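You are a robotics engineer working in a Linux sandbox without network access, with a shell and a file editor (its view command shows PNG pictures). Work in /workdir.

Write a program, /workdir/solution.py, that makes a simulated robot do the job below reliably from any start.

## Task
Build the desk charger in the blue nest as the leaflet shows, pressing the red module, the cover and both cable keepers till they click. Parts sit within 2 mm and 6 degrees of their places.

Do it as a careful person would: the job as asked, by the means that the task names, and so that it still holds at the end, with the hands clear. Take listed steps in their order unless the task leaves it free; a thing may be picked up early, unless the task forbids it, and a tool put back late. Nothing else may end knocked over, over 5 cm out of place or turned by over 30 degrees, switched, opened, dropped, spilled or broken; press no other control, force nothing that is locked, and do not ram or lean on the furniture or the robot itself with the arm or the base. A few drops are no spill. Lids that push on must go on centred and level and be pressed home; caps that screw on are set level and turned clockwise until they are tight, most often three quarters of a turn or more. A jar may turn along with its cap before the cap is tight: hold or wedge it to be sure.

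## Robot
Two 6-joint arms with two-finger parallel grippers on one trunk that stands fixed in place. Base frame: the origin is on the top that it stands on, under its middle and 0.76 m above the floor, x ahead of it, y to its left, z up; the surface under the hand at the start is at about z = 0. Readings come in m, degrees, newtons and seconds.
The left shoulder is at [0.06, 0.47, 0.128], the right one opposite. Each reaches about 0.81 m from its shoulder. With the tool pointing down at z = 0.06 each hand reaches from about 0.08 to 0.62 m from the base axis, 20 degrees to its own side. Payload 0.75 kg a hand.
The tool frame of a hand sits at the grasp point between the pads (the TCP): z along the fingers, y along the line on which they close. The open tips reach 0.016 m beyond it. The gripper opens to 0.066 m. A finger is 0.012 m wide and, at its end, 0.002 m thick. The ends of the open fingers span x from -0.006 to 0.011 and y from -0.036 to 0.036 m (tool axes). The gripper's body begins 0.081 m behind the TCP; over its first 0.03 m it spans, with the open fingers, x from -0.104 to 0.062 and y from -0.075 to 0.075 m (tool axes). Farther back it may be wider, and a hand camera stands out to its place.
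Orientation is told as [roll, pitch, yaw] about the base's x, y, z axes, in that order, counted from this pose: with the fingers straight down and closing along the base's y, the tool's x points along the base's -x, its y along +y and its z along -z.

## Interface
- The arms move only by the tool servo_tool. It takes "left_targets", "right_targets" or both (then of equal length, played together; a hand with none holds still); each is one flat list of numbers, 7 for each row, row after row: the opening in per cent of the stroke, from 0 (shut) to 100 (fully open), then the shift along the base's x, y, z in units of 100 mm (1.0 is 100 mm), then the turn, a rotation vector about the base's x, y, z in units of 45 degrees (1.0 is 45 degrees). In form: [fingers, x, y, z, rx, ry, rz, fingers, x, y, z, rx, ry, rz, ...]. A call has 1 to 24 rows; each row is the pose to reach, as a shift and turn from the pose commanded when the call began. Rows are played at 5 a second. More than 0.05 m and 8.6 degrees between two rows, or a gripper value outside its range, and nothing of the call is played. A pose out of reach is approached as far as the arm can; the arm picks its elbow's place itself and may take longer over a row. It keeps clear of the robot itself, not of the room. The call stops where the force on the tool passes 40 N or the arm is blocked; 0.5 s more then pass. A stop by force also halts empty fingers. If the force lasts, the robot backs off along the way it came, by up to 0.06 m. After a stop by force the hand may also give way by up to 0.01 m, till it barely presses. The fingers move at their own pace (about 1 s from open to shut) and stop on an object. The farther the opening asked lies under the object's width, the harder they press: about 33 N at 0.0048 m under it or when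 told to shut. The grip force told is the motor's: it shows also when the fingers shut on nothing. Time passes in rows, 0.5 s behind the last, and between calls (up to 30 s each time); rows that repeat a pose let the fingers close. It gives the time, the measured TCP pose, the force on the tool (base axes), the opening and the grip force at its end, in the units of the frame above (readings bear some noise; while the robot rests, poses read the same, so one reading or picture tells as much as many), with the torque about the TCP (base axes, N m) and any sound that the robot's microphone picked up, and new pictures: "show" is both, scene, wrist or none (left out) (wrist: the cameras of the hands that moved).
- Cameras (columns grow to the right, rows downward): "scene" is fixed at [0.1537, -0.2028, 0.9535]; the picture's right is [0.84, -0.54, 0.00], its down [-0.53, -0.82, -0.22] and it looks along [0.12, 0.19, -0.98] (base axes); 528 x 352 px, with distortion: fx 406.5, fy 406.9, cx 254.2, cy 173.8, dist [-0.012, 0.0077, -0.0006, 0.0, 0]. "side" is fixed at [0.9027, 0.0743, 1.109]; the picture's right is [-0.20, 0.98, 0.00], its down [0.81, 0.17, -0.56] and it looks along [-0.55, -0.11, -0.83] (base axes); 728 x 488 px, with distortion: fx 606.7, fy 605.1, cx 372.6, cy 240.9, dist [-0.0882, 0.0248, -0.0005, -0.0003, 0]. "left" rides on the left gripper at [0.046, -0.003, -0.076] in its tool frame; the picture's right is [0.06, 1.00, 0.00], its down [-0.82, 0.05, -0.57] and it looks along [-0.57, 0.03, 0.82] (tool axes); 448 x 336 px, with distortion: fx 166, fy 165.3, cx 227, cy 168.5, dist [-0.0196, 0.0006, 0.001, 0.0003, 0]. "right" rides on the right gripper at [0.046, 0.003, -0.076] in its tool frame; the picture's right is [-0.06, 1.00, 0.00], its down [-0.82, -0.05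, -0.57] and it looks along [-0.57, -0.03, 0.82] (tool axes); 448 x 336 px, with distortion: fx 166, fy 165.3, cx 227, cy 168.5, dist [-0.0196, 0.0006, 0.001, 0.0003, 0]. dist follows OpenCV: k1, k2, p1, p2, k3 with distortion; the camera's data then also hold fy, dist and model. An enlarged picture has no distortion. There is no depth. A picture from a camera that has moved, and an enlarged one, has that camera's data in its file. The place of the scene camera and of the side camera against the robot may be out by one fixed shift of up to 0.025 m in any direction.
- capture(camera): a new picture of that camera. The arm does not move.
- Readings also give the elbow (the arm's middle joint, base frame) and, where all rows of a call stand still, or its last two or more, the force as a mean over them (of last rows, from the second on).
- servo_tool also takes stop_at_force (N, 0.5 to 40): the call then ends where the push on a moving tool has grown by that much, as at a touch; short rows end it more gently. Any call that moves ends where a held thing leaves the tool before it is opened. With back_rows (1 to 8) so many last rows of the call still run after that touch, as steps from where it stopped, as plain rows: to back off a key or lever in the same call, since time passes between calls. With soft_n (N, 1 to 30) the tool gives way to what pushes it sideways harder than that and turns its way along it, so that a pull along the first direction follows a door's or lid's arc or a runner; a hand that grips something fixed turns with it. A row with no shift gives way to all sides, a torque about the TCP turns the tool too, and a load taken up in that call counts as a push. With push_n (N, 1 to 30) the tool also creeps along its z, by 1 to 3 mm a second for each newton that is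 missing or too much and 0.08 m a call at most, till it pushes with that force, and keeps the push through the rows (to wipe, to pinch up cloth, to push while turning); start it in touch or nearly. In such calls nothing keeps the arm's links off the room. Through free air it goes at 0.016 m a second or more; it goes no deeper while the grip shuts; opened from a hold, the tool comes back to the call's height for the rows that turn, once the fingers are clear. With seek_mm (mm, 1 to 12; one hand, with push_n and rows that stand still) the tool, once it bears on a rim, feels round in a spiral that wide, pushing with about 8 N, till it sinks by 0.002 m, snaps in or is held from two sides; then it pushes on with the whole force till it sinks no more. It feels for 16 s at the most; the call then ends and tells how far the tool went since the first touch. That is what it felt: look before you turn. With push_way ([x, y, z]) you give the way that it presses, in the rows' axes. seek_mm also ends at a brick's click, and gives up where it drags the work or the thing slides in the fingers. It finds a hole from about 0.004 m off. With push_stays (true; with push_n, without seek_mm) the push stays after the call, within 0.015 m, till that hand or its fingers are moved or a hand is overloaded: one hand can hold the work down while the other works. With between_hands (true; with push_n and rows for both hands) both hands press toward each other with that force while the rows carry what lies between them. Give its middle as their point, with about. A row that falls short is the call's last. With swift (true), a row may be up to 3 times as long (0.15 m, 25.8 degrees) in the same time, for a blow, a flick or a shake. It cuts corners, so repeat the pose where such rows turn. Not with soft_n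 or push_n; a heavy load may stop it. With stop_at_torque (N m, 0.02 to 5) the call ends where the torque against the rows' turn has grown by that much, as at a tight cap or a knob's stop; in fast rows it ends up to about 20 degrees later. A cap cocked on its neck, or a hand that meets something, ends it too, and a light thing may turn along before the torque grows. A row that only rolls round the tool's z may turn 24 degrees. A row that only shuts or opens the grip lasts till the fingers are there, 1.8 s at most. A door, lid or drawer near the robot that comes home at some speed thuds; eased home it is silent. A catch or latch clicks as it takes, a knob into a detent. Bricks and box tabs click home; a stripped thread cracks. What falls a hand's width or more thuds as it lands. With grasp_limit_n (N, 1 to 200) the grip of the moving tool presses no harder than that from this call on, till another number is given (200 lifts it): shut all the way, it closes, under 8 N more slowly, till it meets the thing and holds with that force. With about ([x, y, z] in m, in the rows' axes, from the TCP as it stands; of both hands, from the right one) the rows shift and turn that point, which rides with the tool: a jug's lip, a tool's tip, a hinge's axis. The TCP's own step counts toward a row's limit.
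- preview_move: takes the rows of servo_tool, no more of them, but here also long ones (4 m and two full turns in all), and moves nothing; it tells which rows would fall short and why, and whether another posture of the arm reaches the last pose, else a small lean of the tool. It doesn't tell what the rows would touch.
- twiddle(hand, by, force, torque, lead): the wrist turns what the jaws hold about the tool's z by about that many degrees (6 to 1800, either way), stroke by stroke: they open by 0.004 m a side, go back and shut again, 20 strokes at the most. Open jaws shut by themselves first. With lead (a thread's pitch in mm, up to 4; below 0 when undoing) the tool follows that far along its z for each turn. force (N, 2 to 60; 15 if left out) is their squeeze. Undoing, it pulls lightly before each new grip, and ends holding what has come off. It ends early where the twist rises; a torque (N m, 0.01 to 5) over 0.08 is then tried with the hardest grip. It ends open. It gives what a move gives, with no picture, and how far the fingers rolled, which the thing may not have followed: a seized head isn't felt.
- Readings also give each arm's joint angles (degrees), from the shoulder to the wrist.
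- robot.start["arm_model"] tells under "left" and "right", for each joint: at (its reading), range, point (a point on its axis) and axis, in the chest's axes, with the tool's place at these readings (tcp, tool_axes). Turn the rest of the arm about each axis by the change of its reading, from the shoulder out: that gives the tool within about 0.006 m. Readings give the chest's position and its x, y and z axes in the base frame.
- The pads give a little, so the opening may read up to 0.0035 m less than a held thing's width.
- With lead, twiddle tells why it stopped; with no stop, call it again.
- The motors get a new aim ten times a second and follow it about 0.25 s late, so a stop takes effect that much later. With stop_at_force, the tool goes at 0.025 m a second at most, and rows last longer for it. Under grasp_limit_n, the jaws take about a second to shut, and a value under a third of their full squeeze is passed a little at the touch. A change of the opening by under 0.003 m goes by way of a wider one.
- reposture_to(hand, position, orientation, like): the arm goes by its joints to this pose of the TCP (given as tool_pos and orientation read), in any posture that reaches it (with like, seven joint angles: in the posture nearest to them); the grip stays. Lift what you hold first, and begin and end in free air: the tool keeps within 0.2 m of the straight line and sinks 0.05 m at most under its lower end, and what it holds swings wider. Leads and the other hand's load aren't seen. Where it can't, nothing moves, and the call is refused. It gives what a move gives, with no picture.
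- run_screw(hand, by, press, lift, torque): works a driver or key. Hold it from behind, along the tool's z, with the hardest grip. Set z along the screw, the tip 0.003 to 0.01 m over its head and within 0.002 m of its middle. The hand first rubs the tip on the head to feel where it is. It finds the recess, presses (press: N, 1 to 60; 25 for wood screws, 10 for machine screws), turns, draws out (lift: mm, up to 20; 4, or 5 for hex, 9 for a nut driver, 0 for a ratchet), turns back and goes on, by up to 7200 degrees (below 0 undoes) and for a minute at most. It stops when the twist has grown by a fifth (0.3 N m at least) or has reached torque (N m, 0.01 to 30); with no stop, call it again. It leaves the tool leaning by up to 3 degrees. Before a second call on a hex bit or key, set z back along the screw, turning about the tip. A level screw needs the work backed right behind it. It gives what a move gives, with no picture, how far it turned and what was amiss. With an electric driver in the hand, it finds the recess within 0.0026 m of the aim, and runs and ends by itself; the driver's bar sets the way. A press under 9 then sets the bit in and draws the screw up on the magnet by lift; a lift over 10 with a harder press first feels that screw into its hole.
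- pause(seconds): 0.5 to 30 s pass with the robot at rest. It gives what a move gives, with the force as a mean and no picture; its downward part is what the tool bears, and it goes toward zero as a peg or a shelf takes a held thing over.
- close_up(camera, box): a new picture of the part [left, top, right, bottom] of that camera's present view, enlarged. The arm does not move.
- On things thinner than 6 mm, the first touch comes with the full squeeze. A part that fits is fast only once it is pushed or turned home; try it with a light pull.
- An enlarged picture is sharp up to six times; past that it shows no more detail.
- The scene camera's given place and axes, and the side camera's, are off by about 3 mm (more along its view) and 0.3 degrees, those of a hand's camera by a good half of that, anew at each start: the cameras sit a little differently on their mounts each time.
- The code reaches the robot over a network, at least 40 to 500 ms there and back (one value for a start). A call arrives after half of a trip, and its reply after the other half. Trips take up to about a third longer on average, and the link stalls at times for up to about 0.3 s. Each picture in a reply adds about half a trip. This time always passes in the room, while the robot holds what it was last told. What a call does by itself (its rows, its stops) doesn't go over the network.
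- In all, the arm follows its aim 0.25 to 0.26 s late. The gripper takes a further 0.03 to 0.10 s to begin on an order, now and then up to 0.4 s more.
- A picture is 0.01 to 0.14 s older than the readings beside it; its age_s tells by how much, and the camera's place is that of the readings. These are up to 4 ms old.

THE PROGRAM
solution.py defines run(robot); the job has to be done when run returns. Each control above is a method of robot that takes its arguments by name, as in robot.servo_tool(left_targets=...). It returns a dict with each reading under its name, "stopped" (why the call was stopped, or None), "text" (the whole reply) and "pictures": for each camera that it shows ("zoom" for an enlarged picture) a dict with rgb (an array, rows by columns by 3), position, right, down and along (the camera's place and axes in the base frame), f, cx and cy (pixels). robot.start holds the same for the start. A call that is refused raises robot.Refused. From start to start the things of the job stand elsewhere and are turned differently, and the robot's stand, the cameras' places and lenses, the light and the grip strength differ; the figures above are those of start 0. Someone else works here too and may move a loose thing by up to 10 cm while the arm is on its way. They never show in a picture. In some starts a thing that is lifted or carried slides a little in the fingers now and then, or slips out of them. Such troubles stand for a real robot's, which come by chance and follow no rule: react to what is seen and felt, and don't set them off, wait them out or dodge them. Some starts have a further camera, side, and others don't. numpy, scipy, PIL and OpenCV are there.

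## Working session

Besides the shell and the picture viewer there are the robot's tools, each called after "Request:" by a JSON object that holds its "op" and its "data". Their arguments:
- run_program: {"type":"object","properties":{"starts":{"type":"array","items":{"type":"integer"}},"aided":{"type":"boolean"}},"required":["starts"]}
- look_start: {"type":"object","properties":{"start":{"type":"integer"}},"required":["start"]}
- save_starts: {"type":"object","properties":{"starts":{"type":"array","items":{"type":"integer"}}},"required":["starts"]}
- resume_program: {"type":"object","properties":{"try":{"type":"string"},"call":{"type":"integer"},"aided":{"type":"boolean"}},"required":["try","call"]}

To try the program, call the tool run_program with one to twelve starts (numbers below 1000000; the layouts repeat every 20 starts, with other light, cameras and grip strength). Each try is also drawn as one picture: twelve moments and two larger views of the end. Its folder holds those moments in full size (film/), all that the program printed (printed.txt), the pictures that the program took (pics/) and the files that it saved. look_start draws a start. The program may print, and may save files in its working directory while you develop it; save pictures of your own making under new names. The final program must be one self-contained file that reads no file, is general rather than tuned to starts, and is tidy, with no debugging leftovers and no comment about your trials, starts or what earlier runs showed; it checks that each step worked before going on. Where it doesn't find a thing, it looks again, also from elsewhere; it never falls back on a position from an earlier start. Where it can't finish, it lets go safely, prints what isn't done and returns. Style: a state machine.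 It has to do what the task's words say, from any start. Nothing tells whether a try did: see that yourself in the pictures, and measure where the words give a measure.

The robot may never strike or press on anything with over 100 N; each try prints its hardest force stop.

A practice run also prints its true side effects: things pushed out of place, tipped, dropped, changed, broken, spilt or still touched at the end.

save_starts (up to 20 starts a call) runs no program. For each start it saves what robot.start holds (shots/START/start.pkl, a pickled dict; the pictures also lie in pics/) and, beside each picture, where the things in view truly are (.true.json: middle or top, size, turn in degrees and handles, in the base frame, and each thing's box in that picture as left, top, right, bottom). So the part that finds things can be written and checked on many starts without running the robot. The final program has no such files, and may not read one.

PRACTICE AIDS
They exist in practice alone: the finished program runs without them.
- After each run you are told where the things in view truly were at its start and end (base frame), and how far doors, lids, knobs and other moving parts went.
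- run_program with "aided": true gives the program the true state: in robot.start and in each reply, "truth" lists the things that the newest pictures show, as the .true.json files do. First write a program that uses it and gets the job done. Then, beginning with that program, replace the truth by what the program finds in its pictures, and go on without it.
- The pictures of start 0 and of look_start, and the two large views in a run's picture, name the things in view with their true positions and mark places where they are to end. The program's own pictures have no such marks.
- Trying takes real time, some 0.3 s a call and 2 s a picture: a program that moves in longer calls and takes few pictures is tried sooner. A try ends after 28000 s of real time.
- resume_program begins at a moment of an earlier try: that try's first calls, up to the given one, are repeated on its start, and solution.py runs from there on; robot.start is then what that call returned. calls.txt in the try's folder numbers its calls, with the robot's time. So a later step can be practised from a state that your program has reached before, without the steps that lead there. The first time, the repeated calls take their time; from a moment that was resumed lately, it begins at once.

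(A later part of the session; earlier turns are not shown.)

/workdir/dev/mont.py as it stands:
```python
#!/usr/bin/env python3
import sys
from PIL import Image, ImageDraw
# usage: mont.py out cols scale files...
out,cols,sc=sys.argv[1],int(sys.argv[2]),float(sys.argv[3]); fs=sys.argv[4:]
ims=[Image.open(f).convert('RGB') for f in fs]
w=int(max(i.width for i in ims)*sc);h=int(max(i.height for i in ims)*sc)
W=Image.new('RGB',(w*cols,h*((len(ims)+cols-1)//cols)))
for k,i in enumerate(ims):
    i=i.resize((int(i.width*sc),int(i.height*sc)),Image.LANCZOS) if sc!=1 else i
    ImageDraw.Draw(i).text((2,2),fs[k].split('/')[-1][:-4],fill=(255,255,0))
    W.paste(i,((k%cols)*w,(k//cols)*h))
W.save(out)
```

View /workdir/start0/pics/000_scene.png

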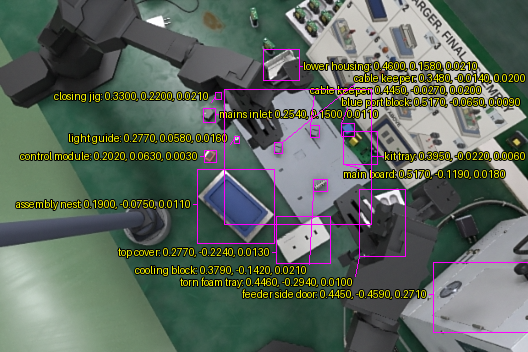

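```bash
cd /workdir && ls runs/003_start0/pics runs/004_start1/pics; python - <<'E'
import glob
from PIL import Image
for d in ('003_start0','004_start1'):
    fs=sorted(glob.glob(f'/workdir/runs/{d}/pics/*zoom*.png'))
    print(d,len(fs))
fs=sorted(glob.glob('/workdir/runs/004_start1/pics/*zoom*.png'))
ims=[Image.open(f).convert('RGB').rotate(180) for f in fs]
w,h=ims[0].size; c=3
W=Image.new('RGB',(w*c,h*((len(ims)+c-1)//c)))
for k,i in enumerate(ims): W.paste(i,(k%c*w,k//c*h))
W.save('/workdir/pics/z.png'); print(W.size)
E
```

```text
runs/003_start0/pics:
000_left.json
000_left.png
000_right.json
000_right.png
000_scene.json
000_scene.png
000_side.json
000_side.png
001_zoom.json
001_zoom.png
002_zoom.json
002_zoom.png
003_zoom.json
003_zoom.png
004_zoom.json
004_zoom.png
005_zoom.json
005_zoom.png
006_zoom.json
006_zoom.png
007_zoom.json
007_zoom.png

runs/004_start1/pics:
000_left.json
000_left.png
000_right.json
000_right.png
000_scene.json
000_scene.png
000_side.json
000_side.png
002_left.json
002_left.png
003_zoom.json
003_zoom.png
004_zoom.json
004_zoom.png
005_zoom.json
005_zoom.png
006_zoom.json
006_zoom.png
008_zoom.json
008_zoom.png
009_zoom.json
009_zoom.png
010_zoom.json
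010_zoom.png
011_zoom.json
011_zoom.png
012_zoom.json
012_zoom.png
013_zoom.json
013_zoom.png
014_zoom.json
014_zoom.png
015_zoom.json
015_zoom.png
003_start0 7
004_start1 12
(1344, 1332)
```

View /workdir/pics/z.png

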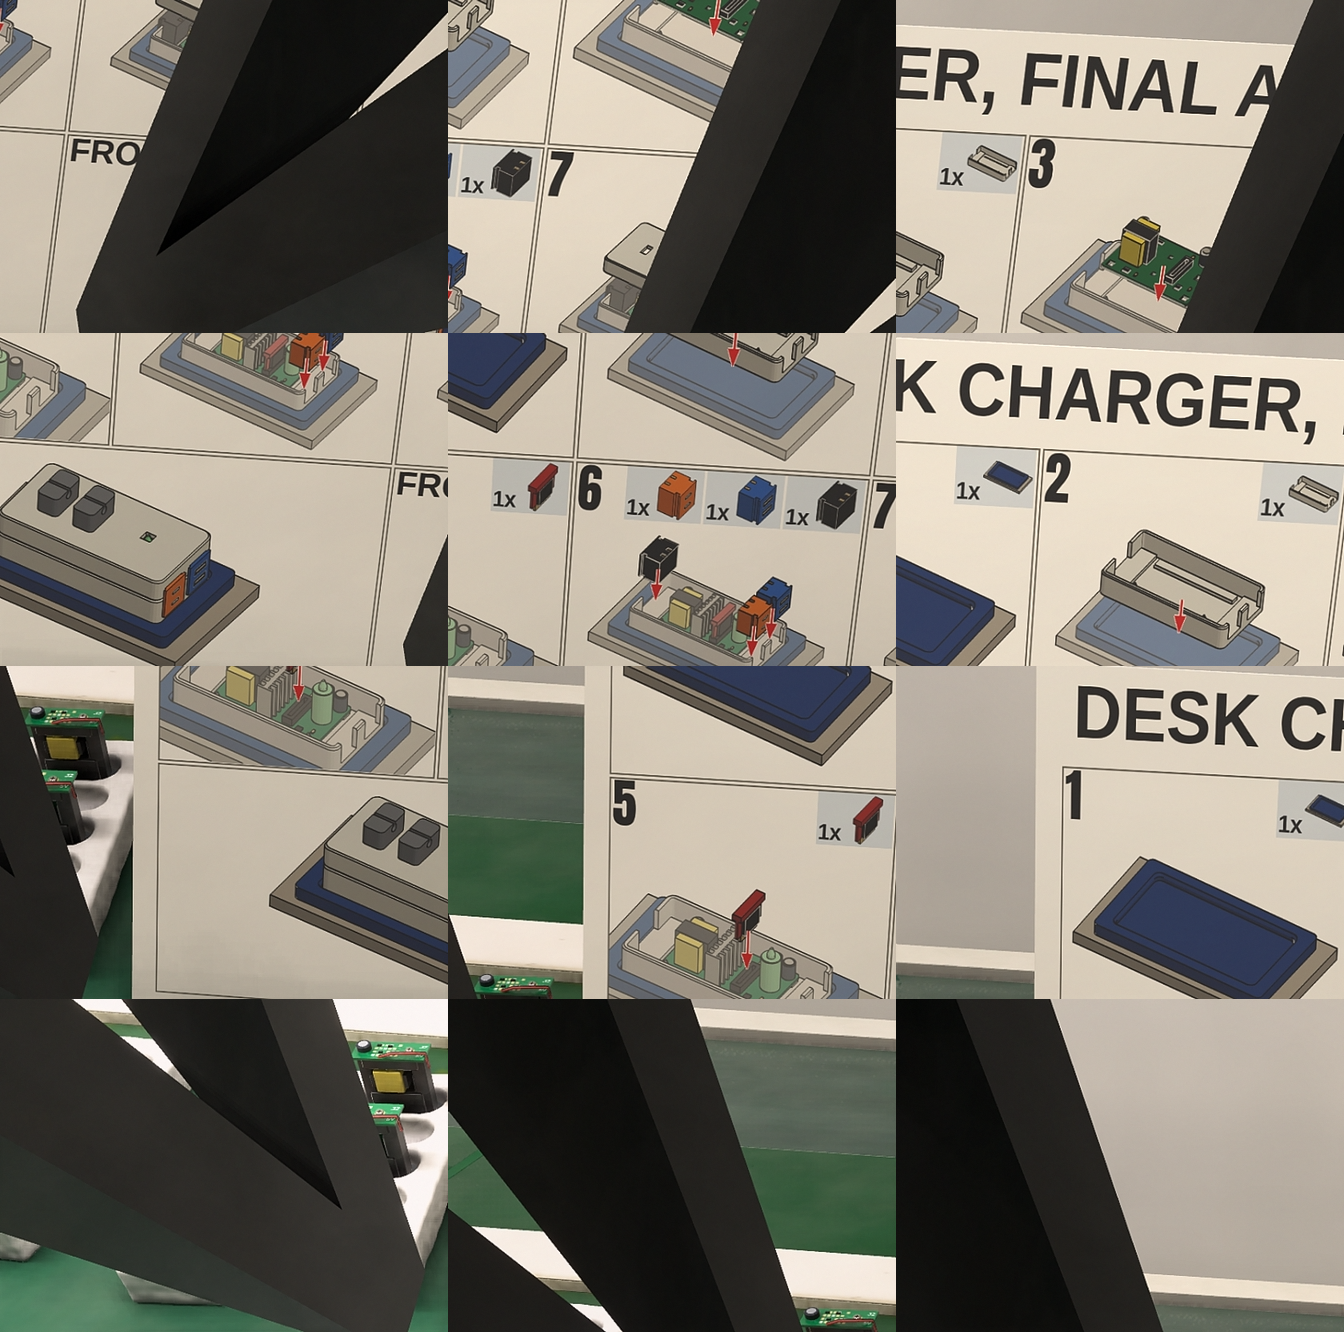

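```bash
cd /workdir && python dev/mont.py pics/z.png 3 1 runs/003_start0/pics/00[1-7]_zoom.png; python - <<'E'
from PIL import Image
a=Image.open('/workdir/runs/004_start1/pics/013_zoom.png').convert('RGB').rotate(180).crop((160,200,400,333)).resize((960,532),Image.LANCZOS)
b=Image.open('/workdir/runs/004_start1/pics/008_zoom.png').convert('RGB').rotate(180).crop((30,130,440,333)).resize((1230,609),Image.LANCZOS)
W=Image.new('RGB',(1230,1141)); W.paste(a,(0,0)); W.paste(b,(0,532)); W.save('/workdir/pics/y.png')
E
```

```text
(no output)
```

View /workdir/pics/z.png

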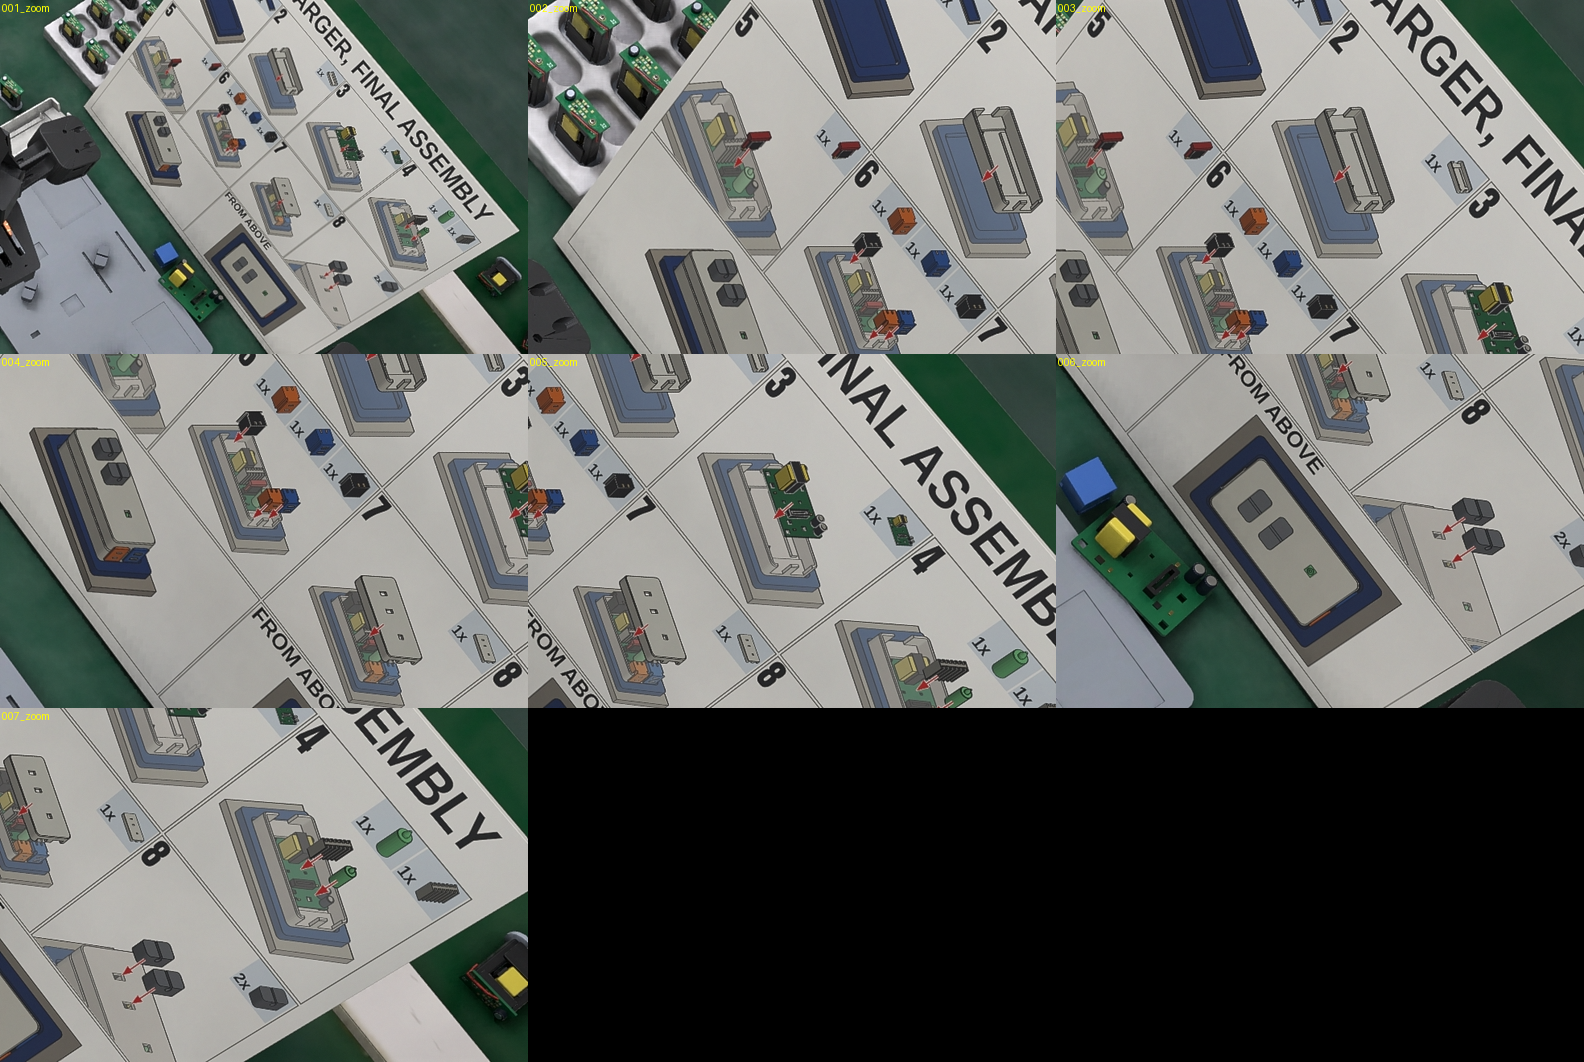

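```bash
cd /workdir && python dev/mont.py pics/z.png 4 1 runs/007_start{3,8,14}/lower_housing*_?.png runs/006_start1/lower_housing1_[0-2].png; python dev/mont.py pics/y.png 4 1 runs/007_start{3,8,14}/main_board*_?.png runs/006_start1/main_board2_[0-2].png; python - <<'E'
import json
for t in json.load(open('/workdir/shots/0/pics/000_scene.true.json')) if True else []: print(t)
E
```

```text
time_s
things
```

View /workdir/pics/z.png

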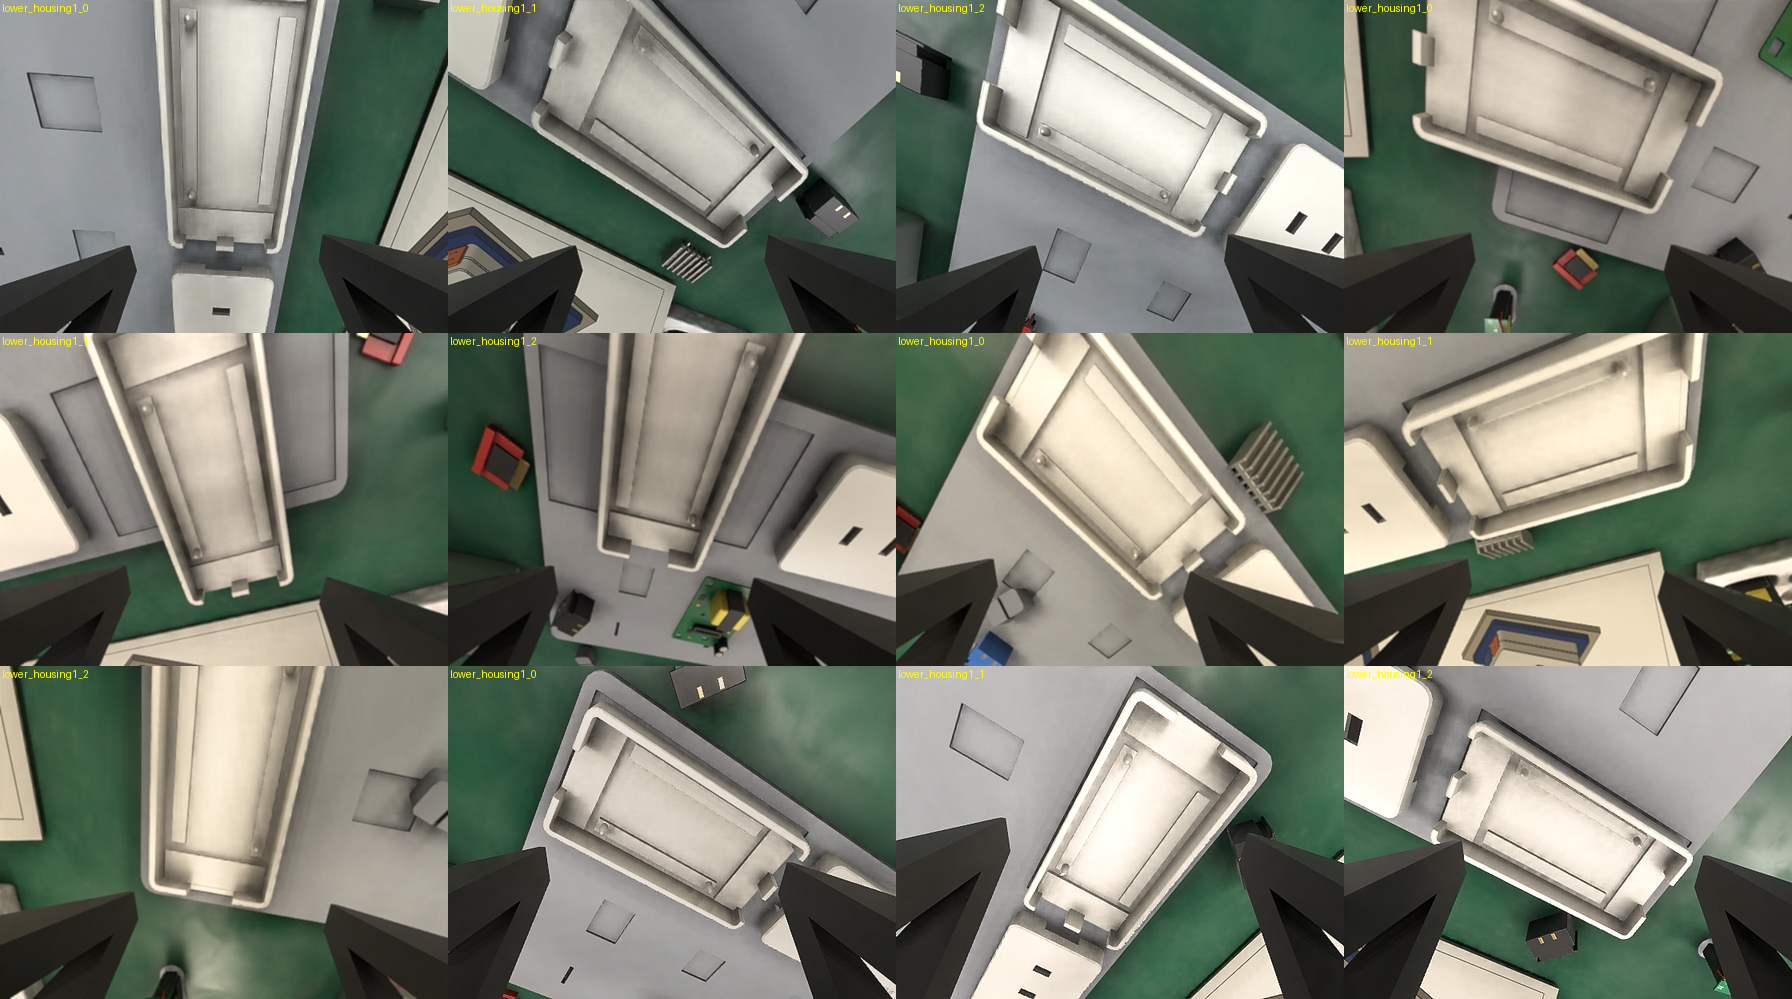

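View /workdir/pics/y.png

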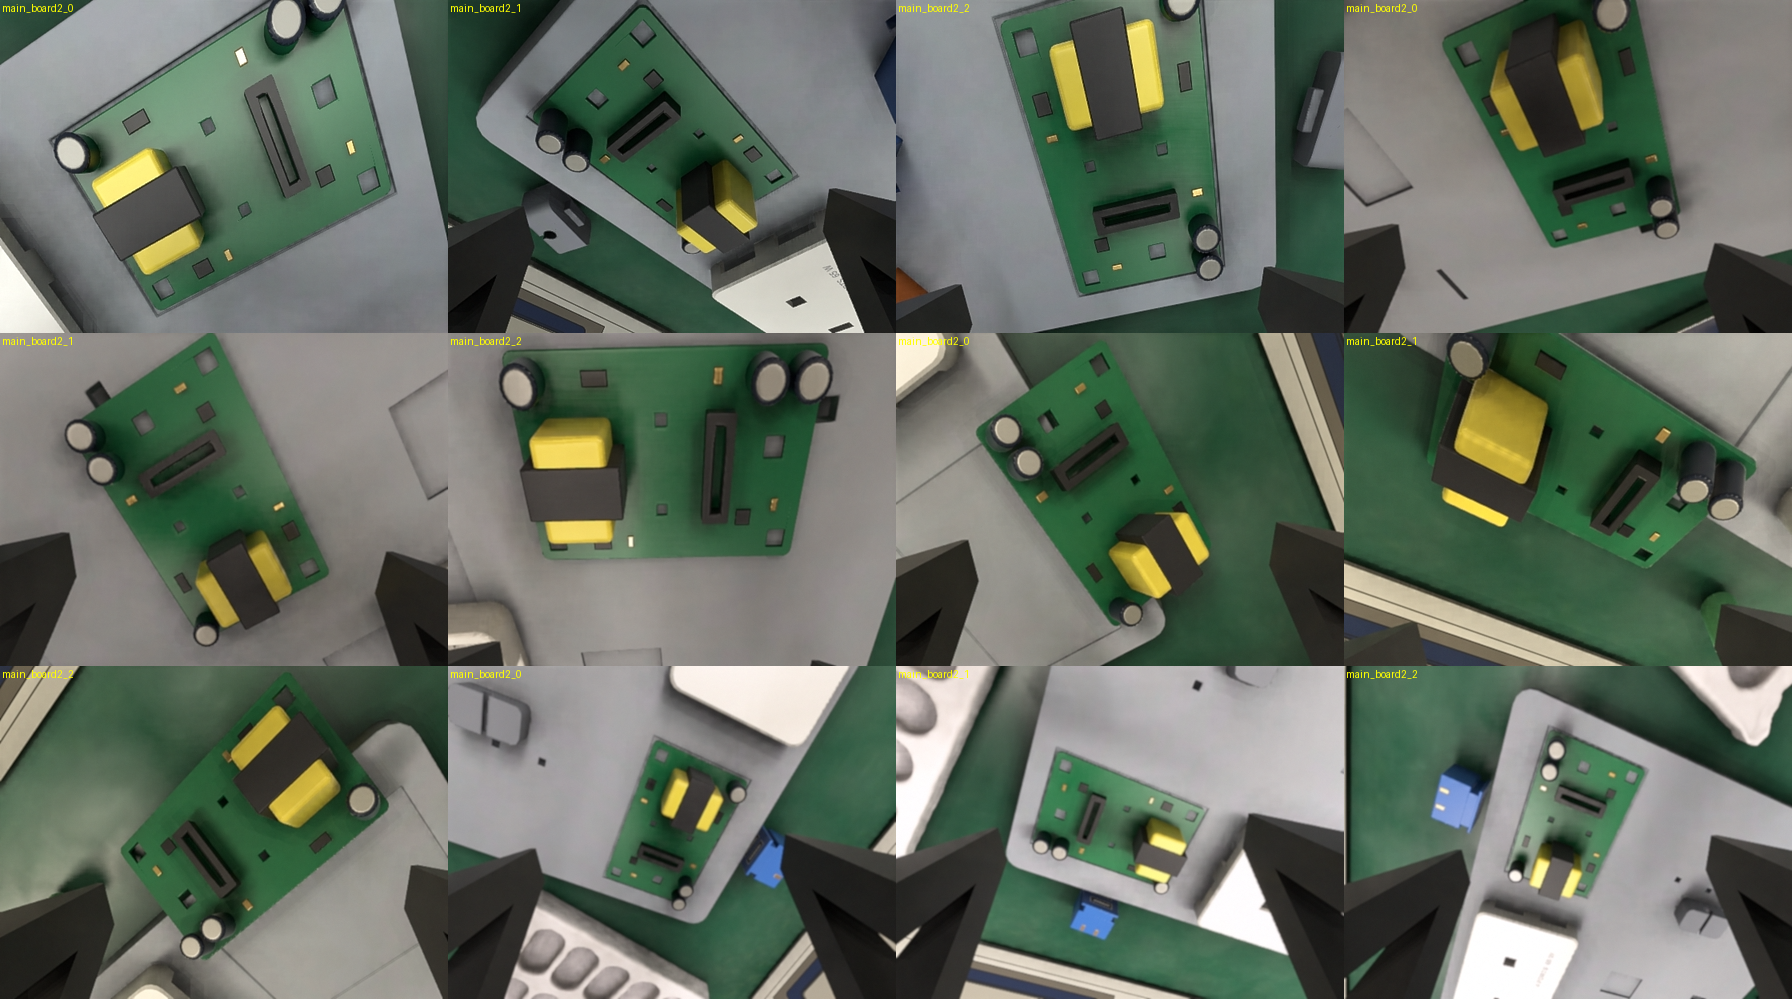

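```bash
cd /workdir && python dev/mont.py pics/z.png 4 1 runs/007_start{0,3,8,14}/*port_block*_[0-2].png; python dev/mont.py pics/y.png 4 1 runs/007_start{0,3,8,14}/{cooling,control}*_[0-1].png; ls runs/007_start{0,3,8,14}/*port_block*_[0-2].png | wc -l
```

```text
20
```

View /workdir/pics/z.png

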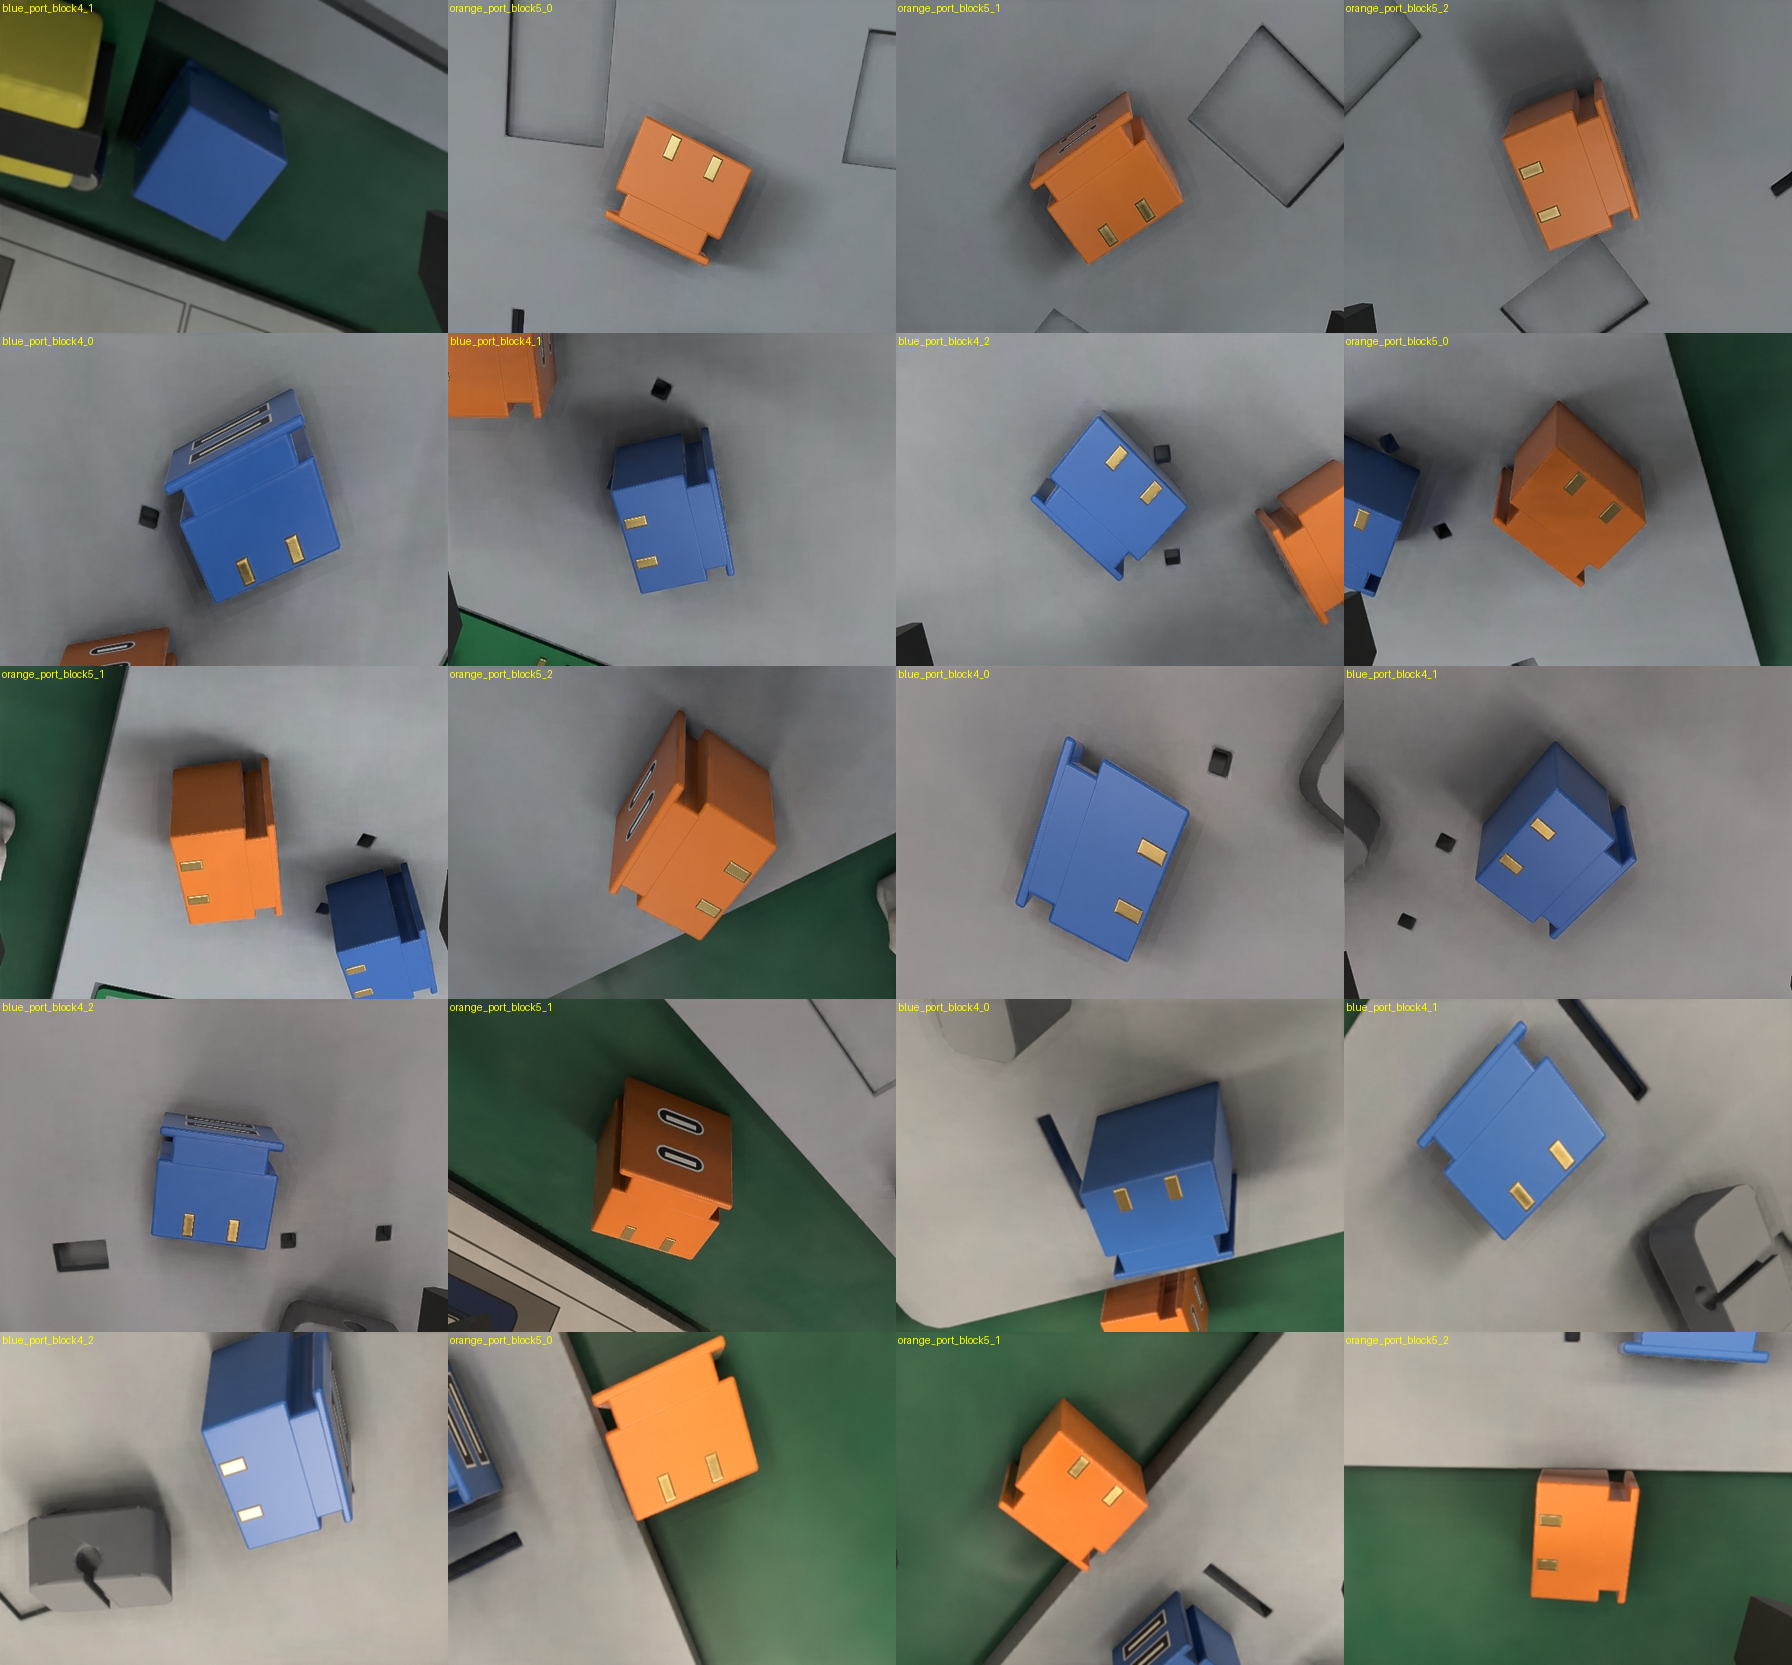

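View /workdir/pics/y.png

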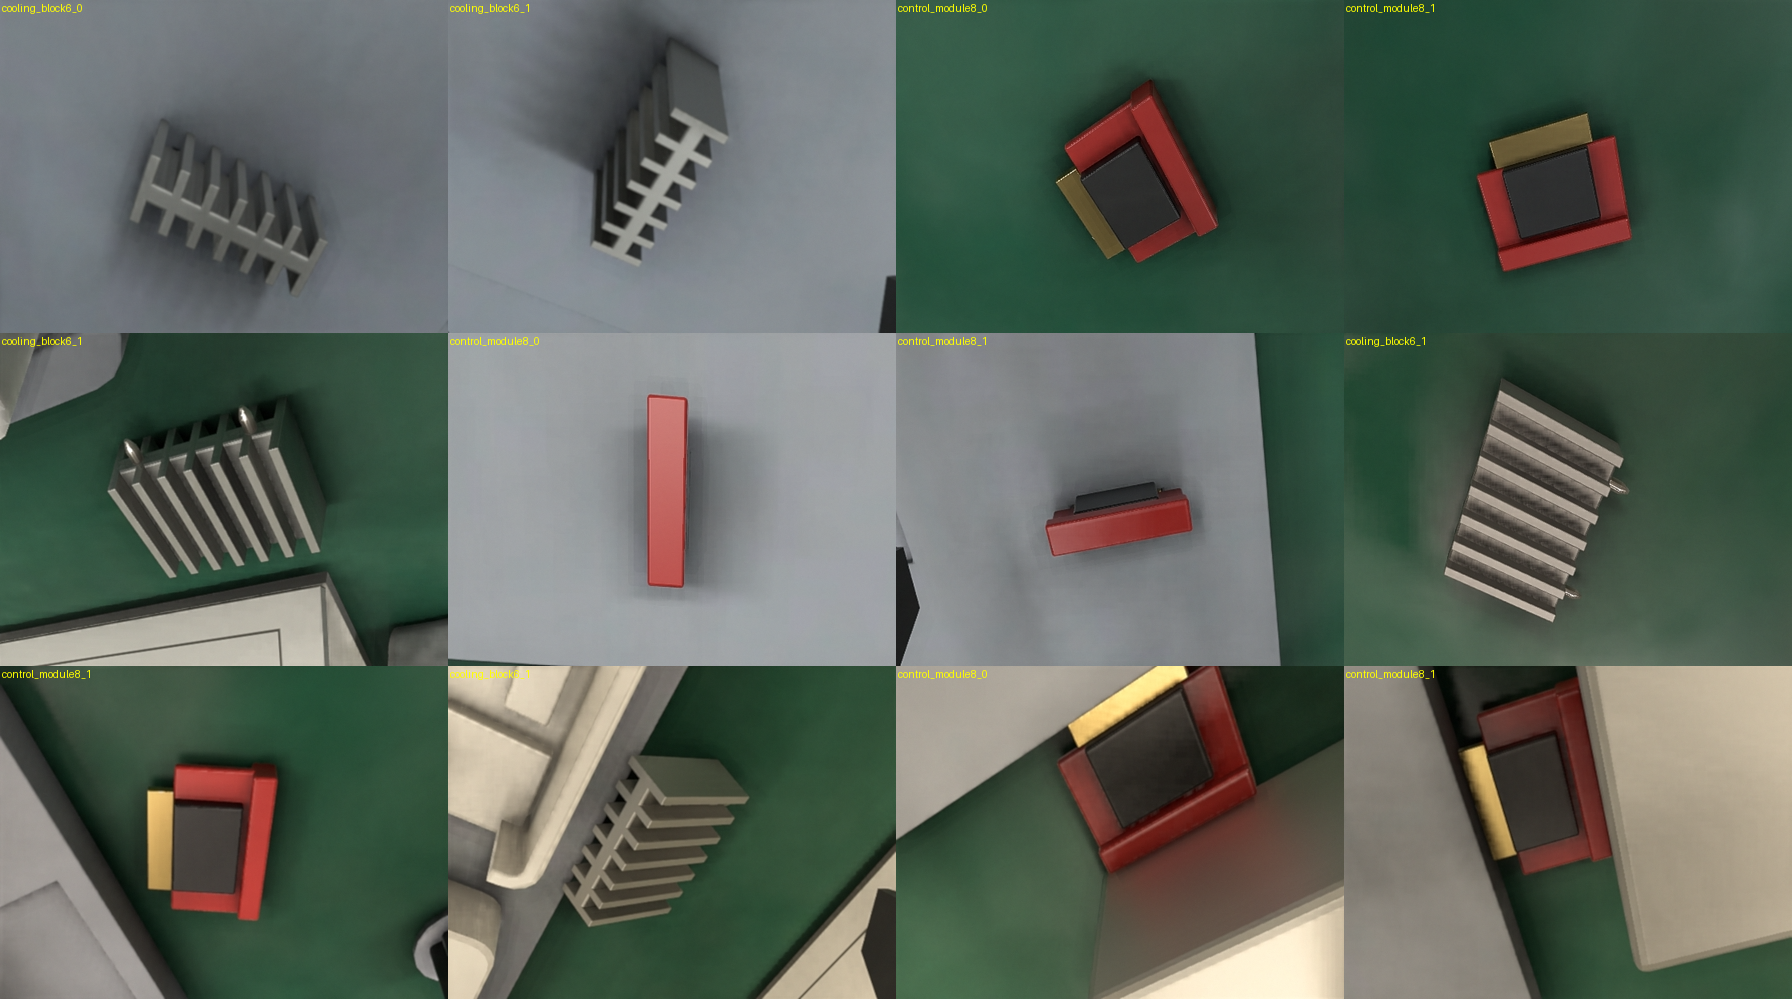

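```bash
cd /workdir && python dev/mont.py pics/z.png 4 1 runs/007_start{0,3,8,14}/light*_[0-2].png runs/007_start{0,3,8}/mains*_[0-2].png; python dev/mont.py pics/y.png 4 1 runs/007_start{0,3,8}/cable*_[0-2].png ; python dev/mont.py pics/x.png 4 1 runs/007_start{0,3,8,14}/top*_[0-2].png 
```

```text
(no output)
```

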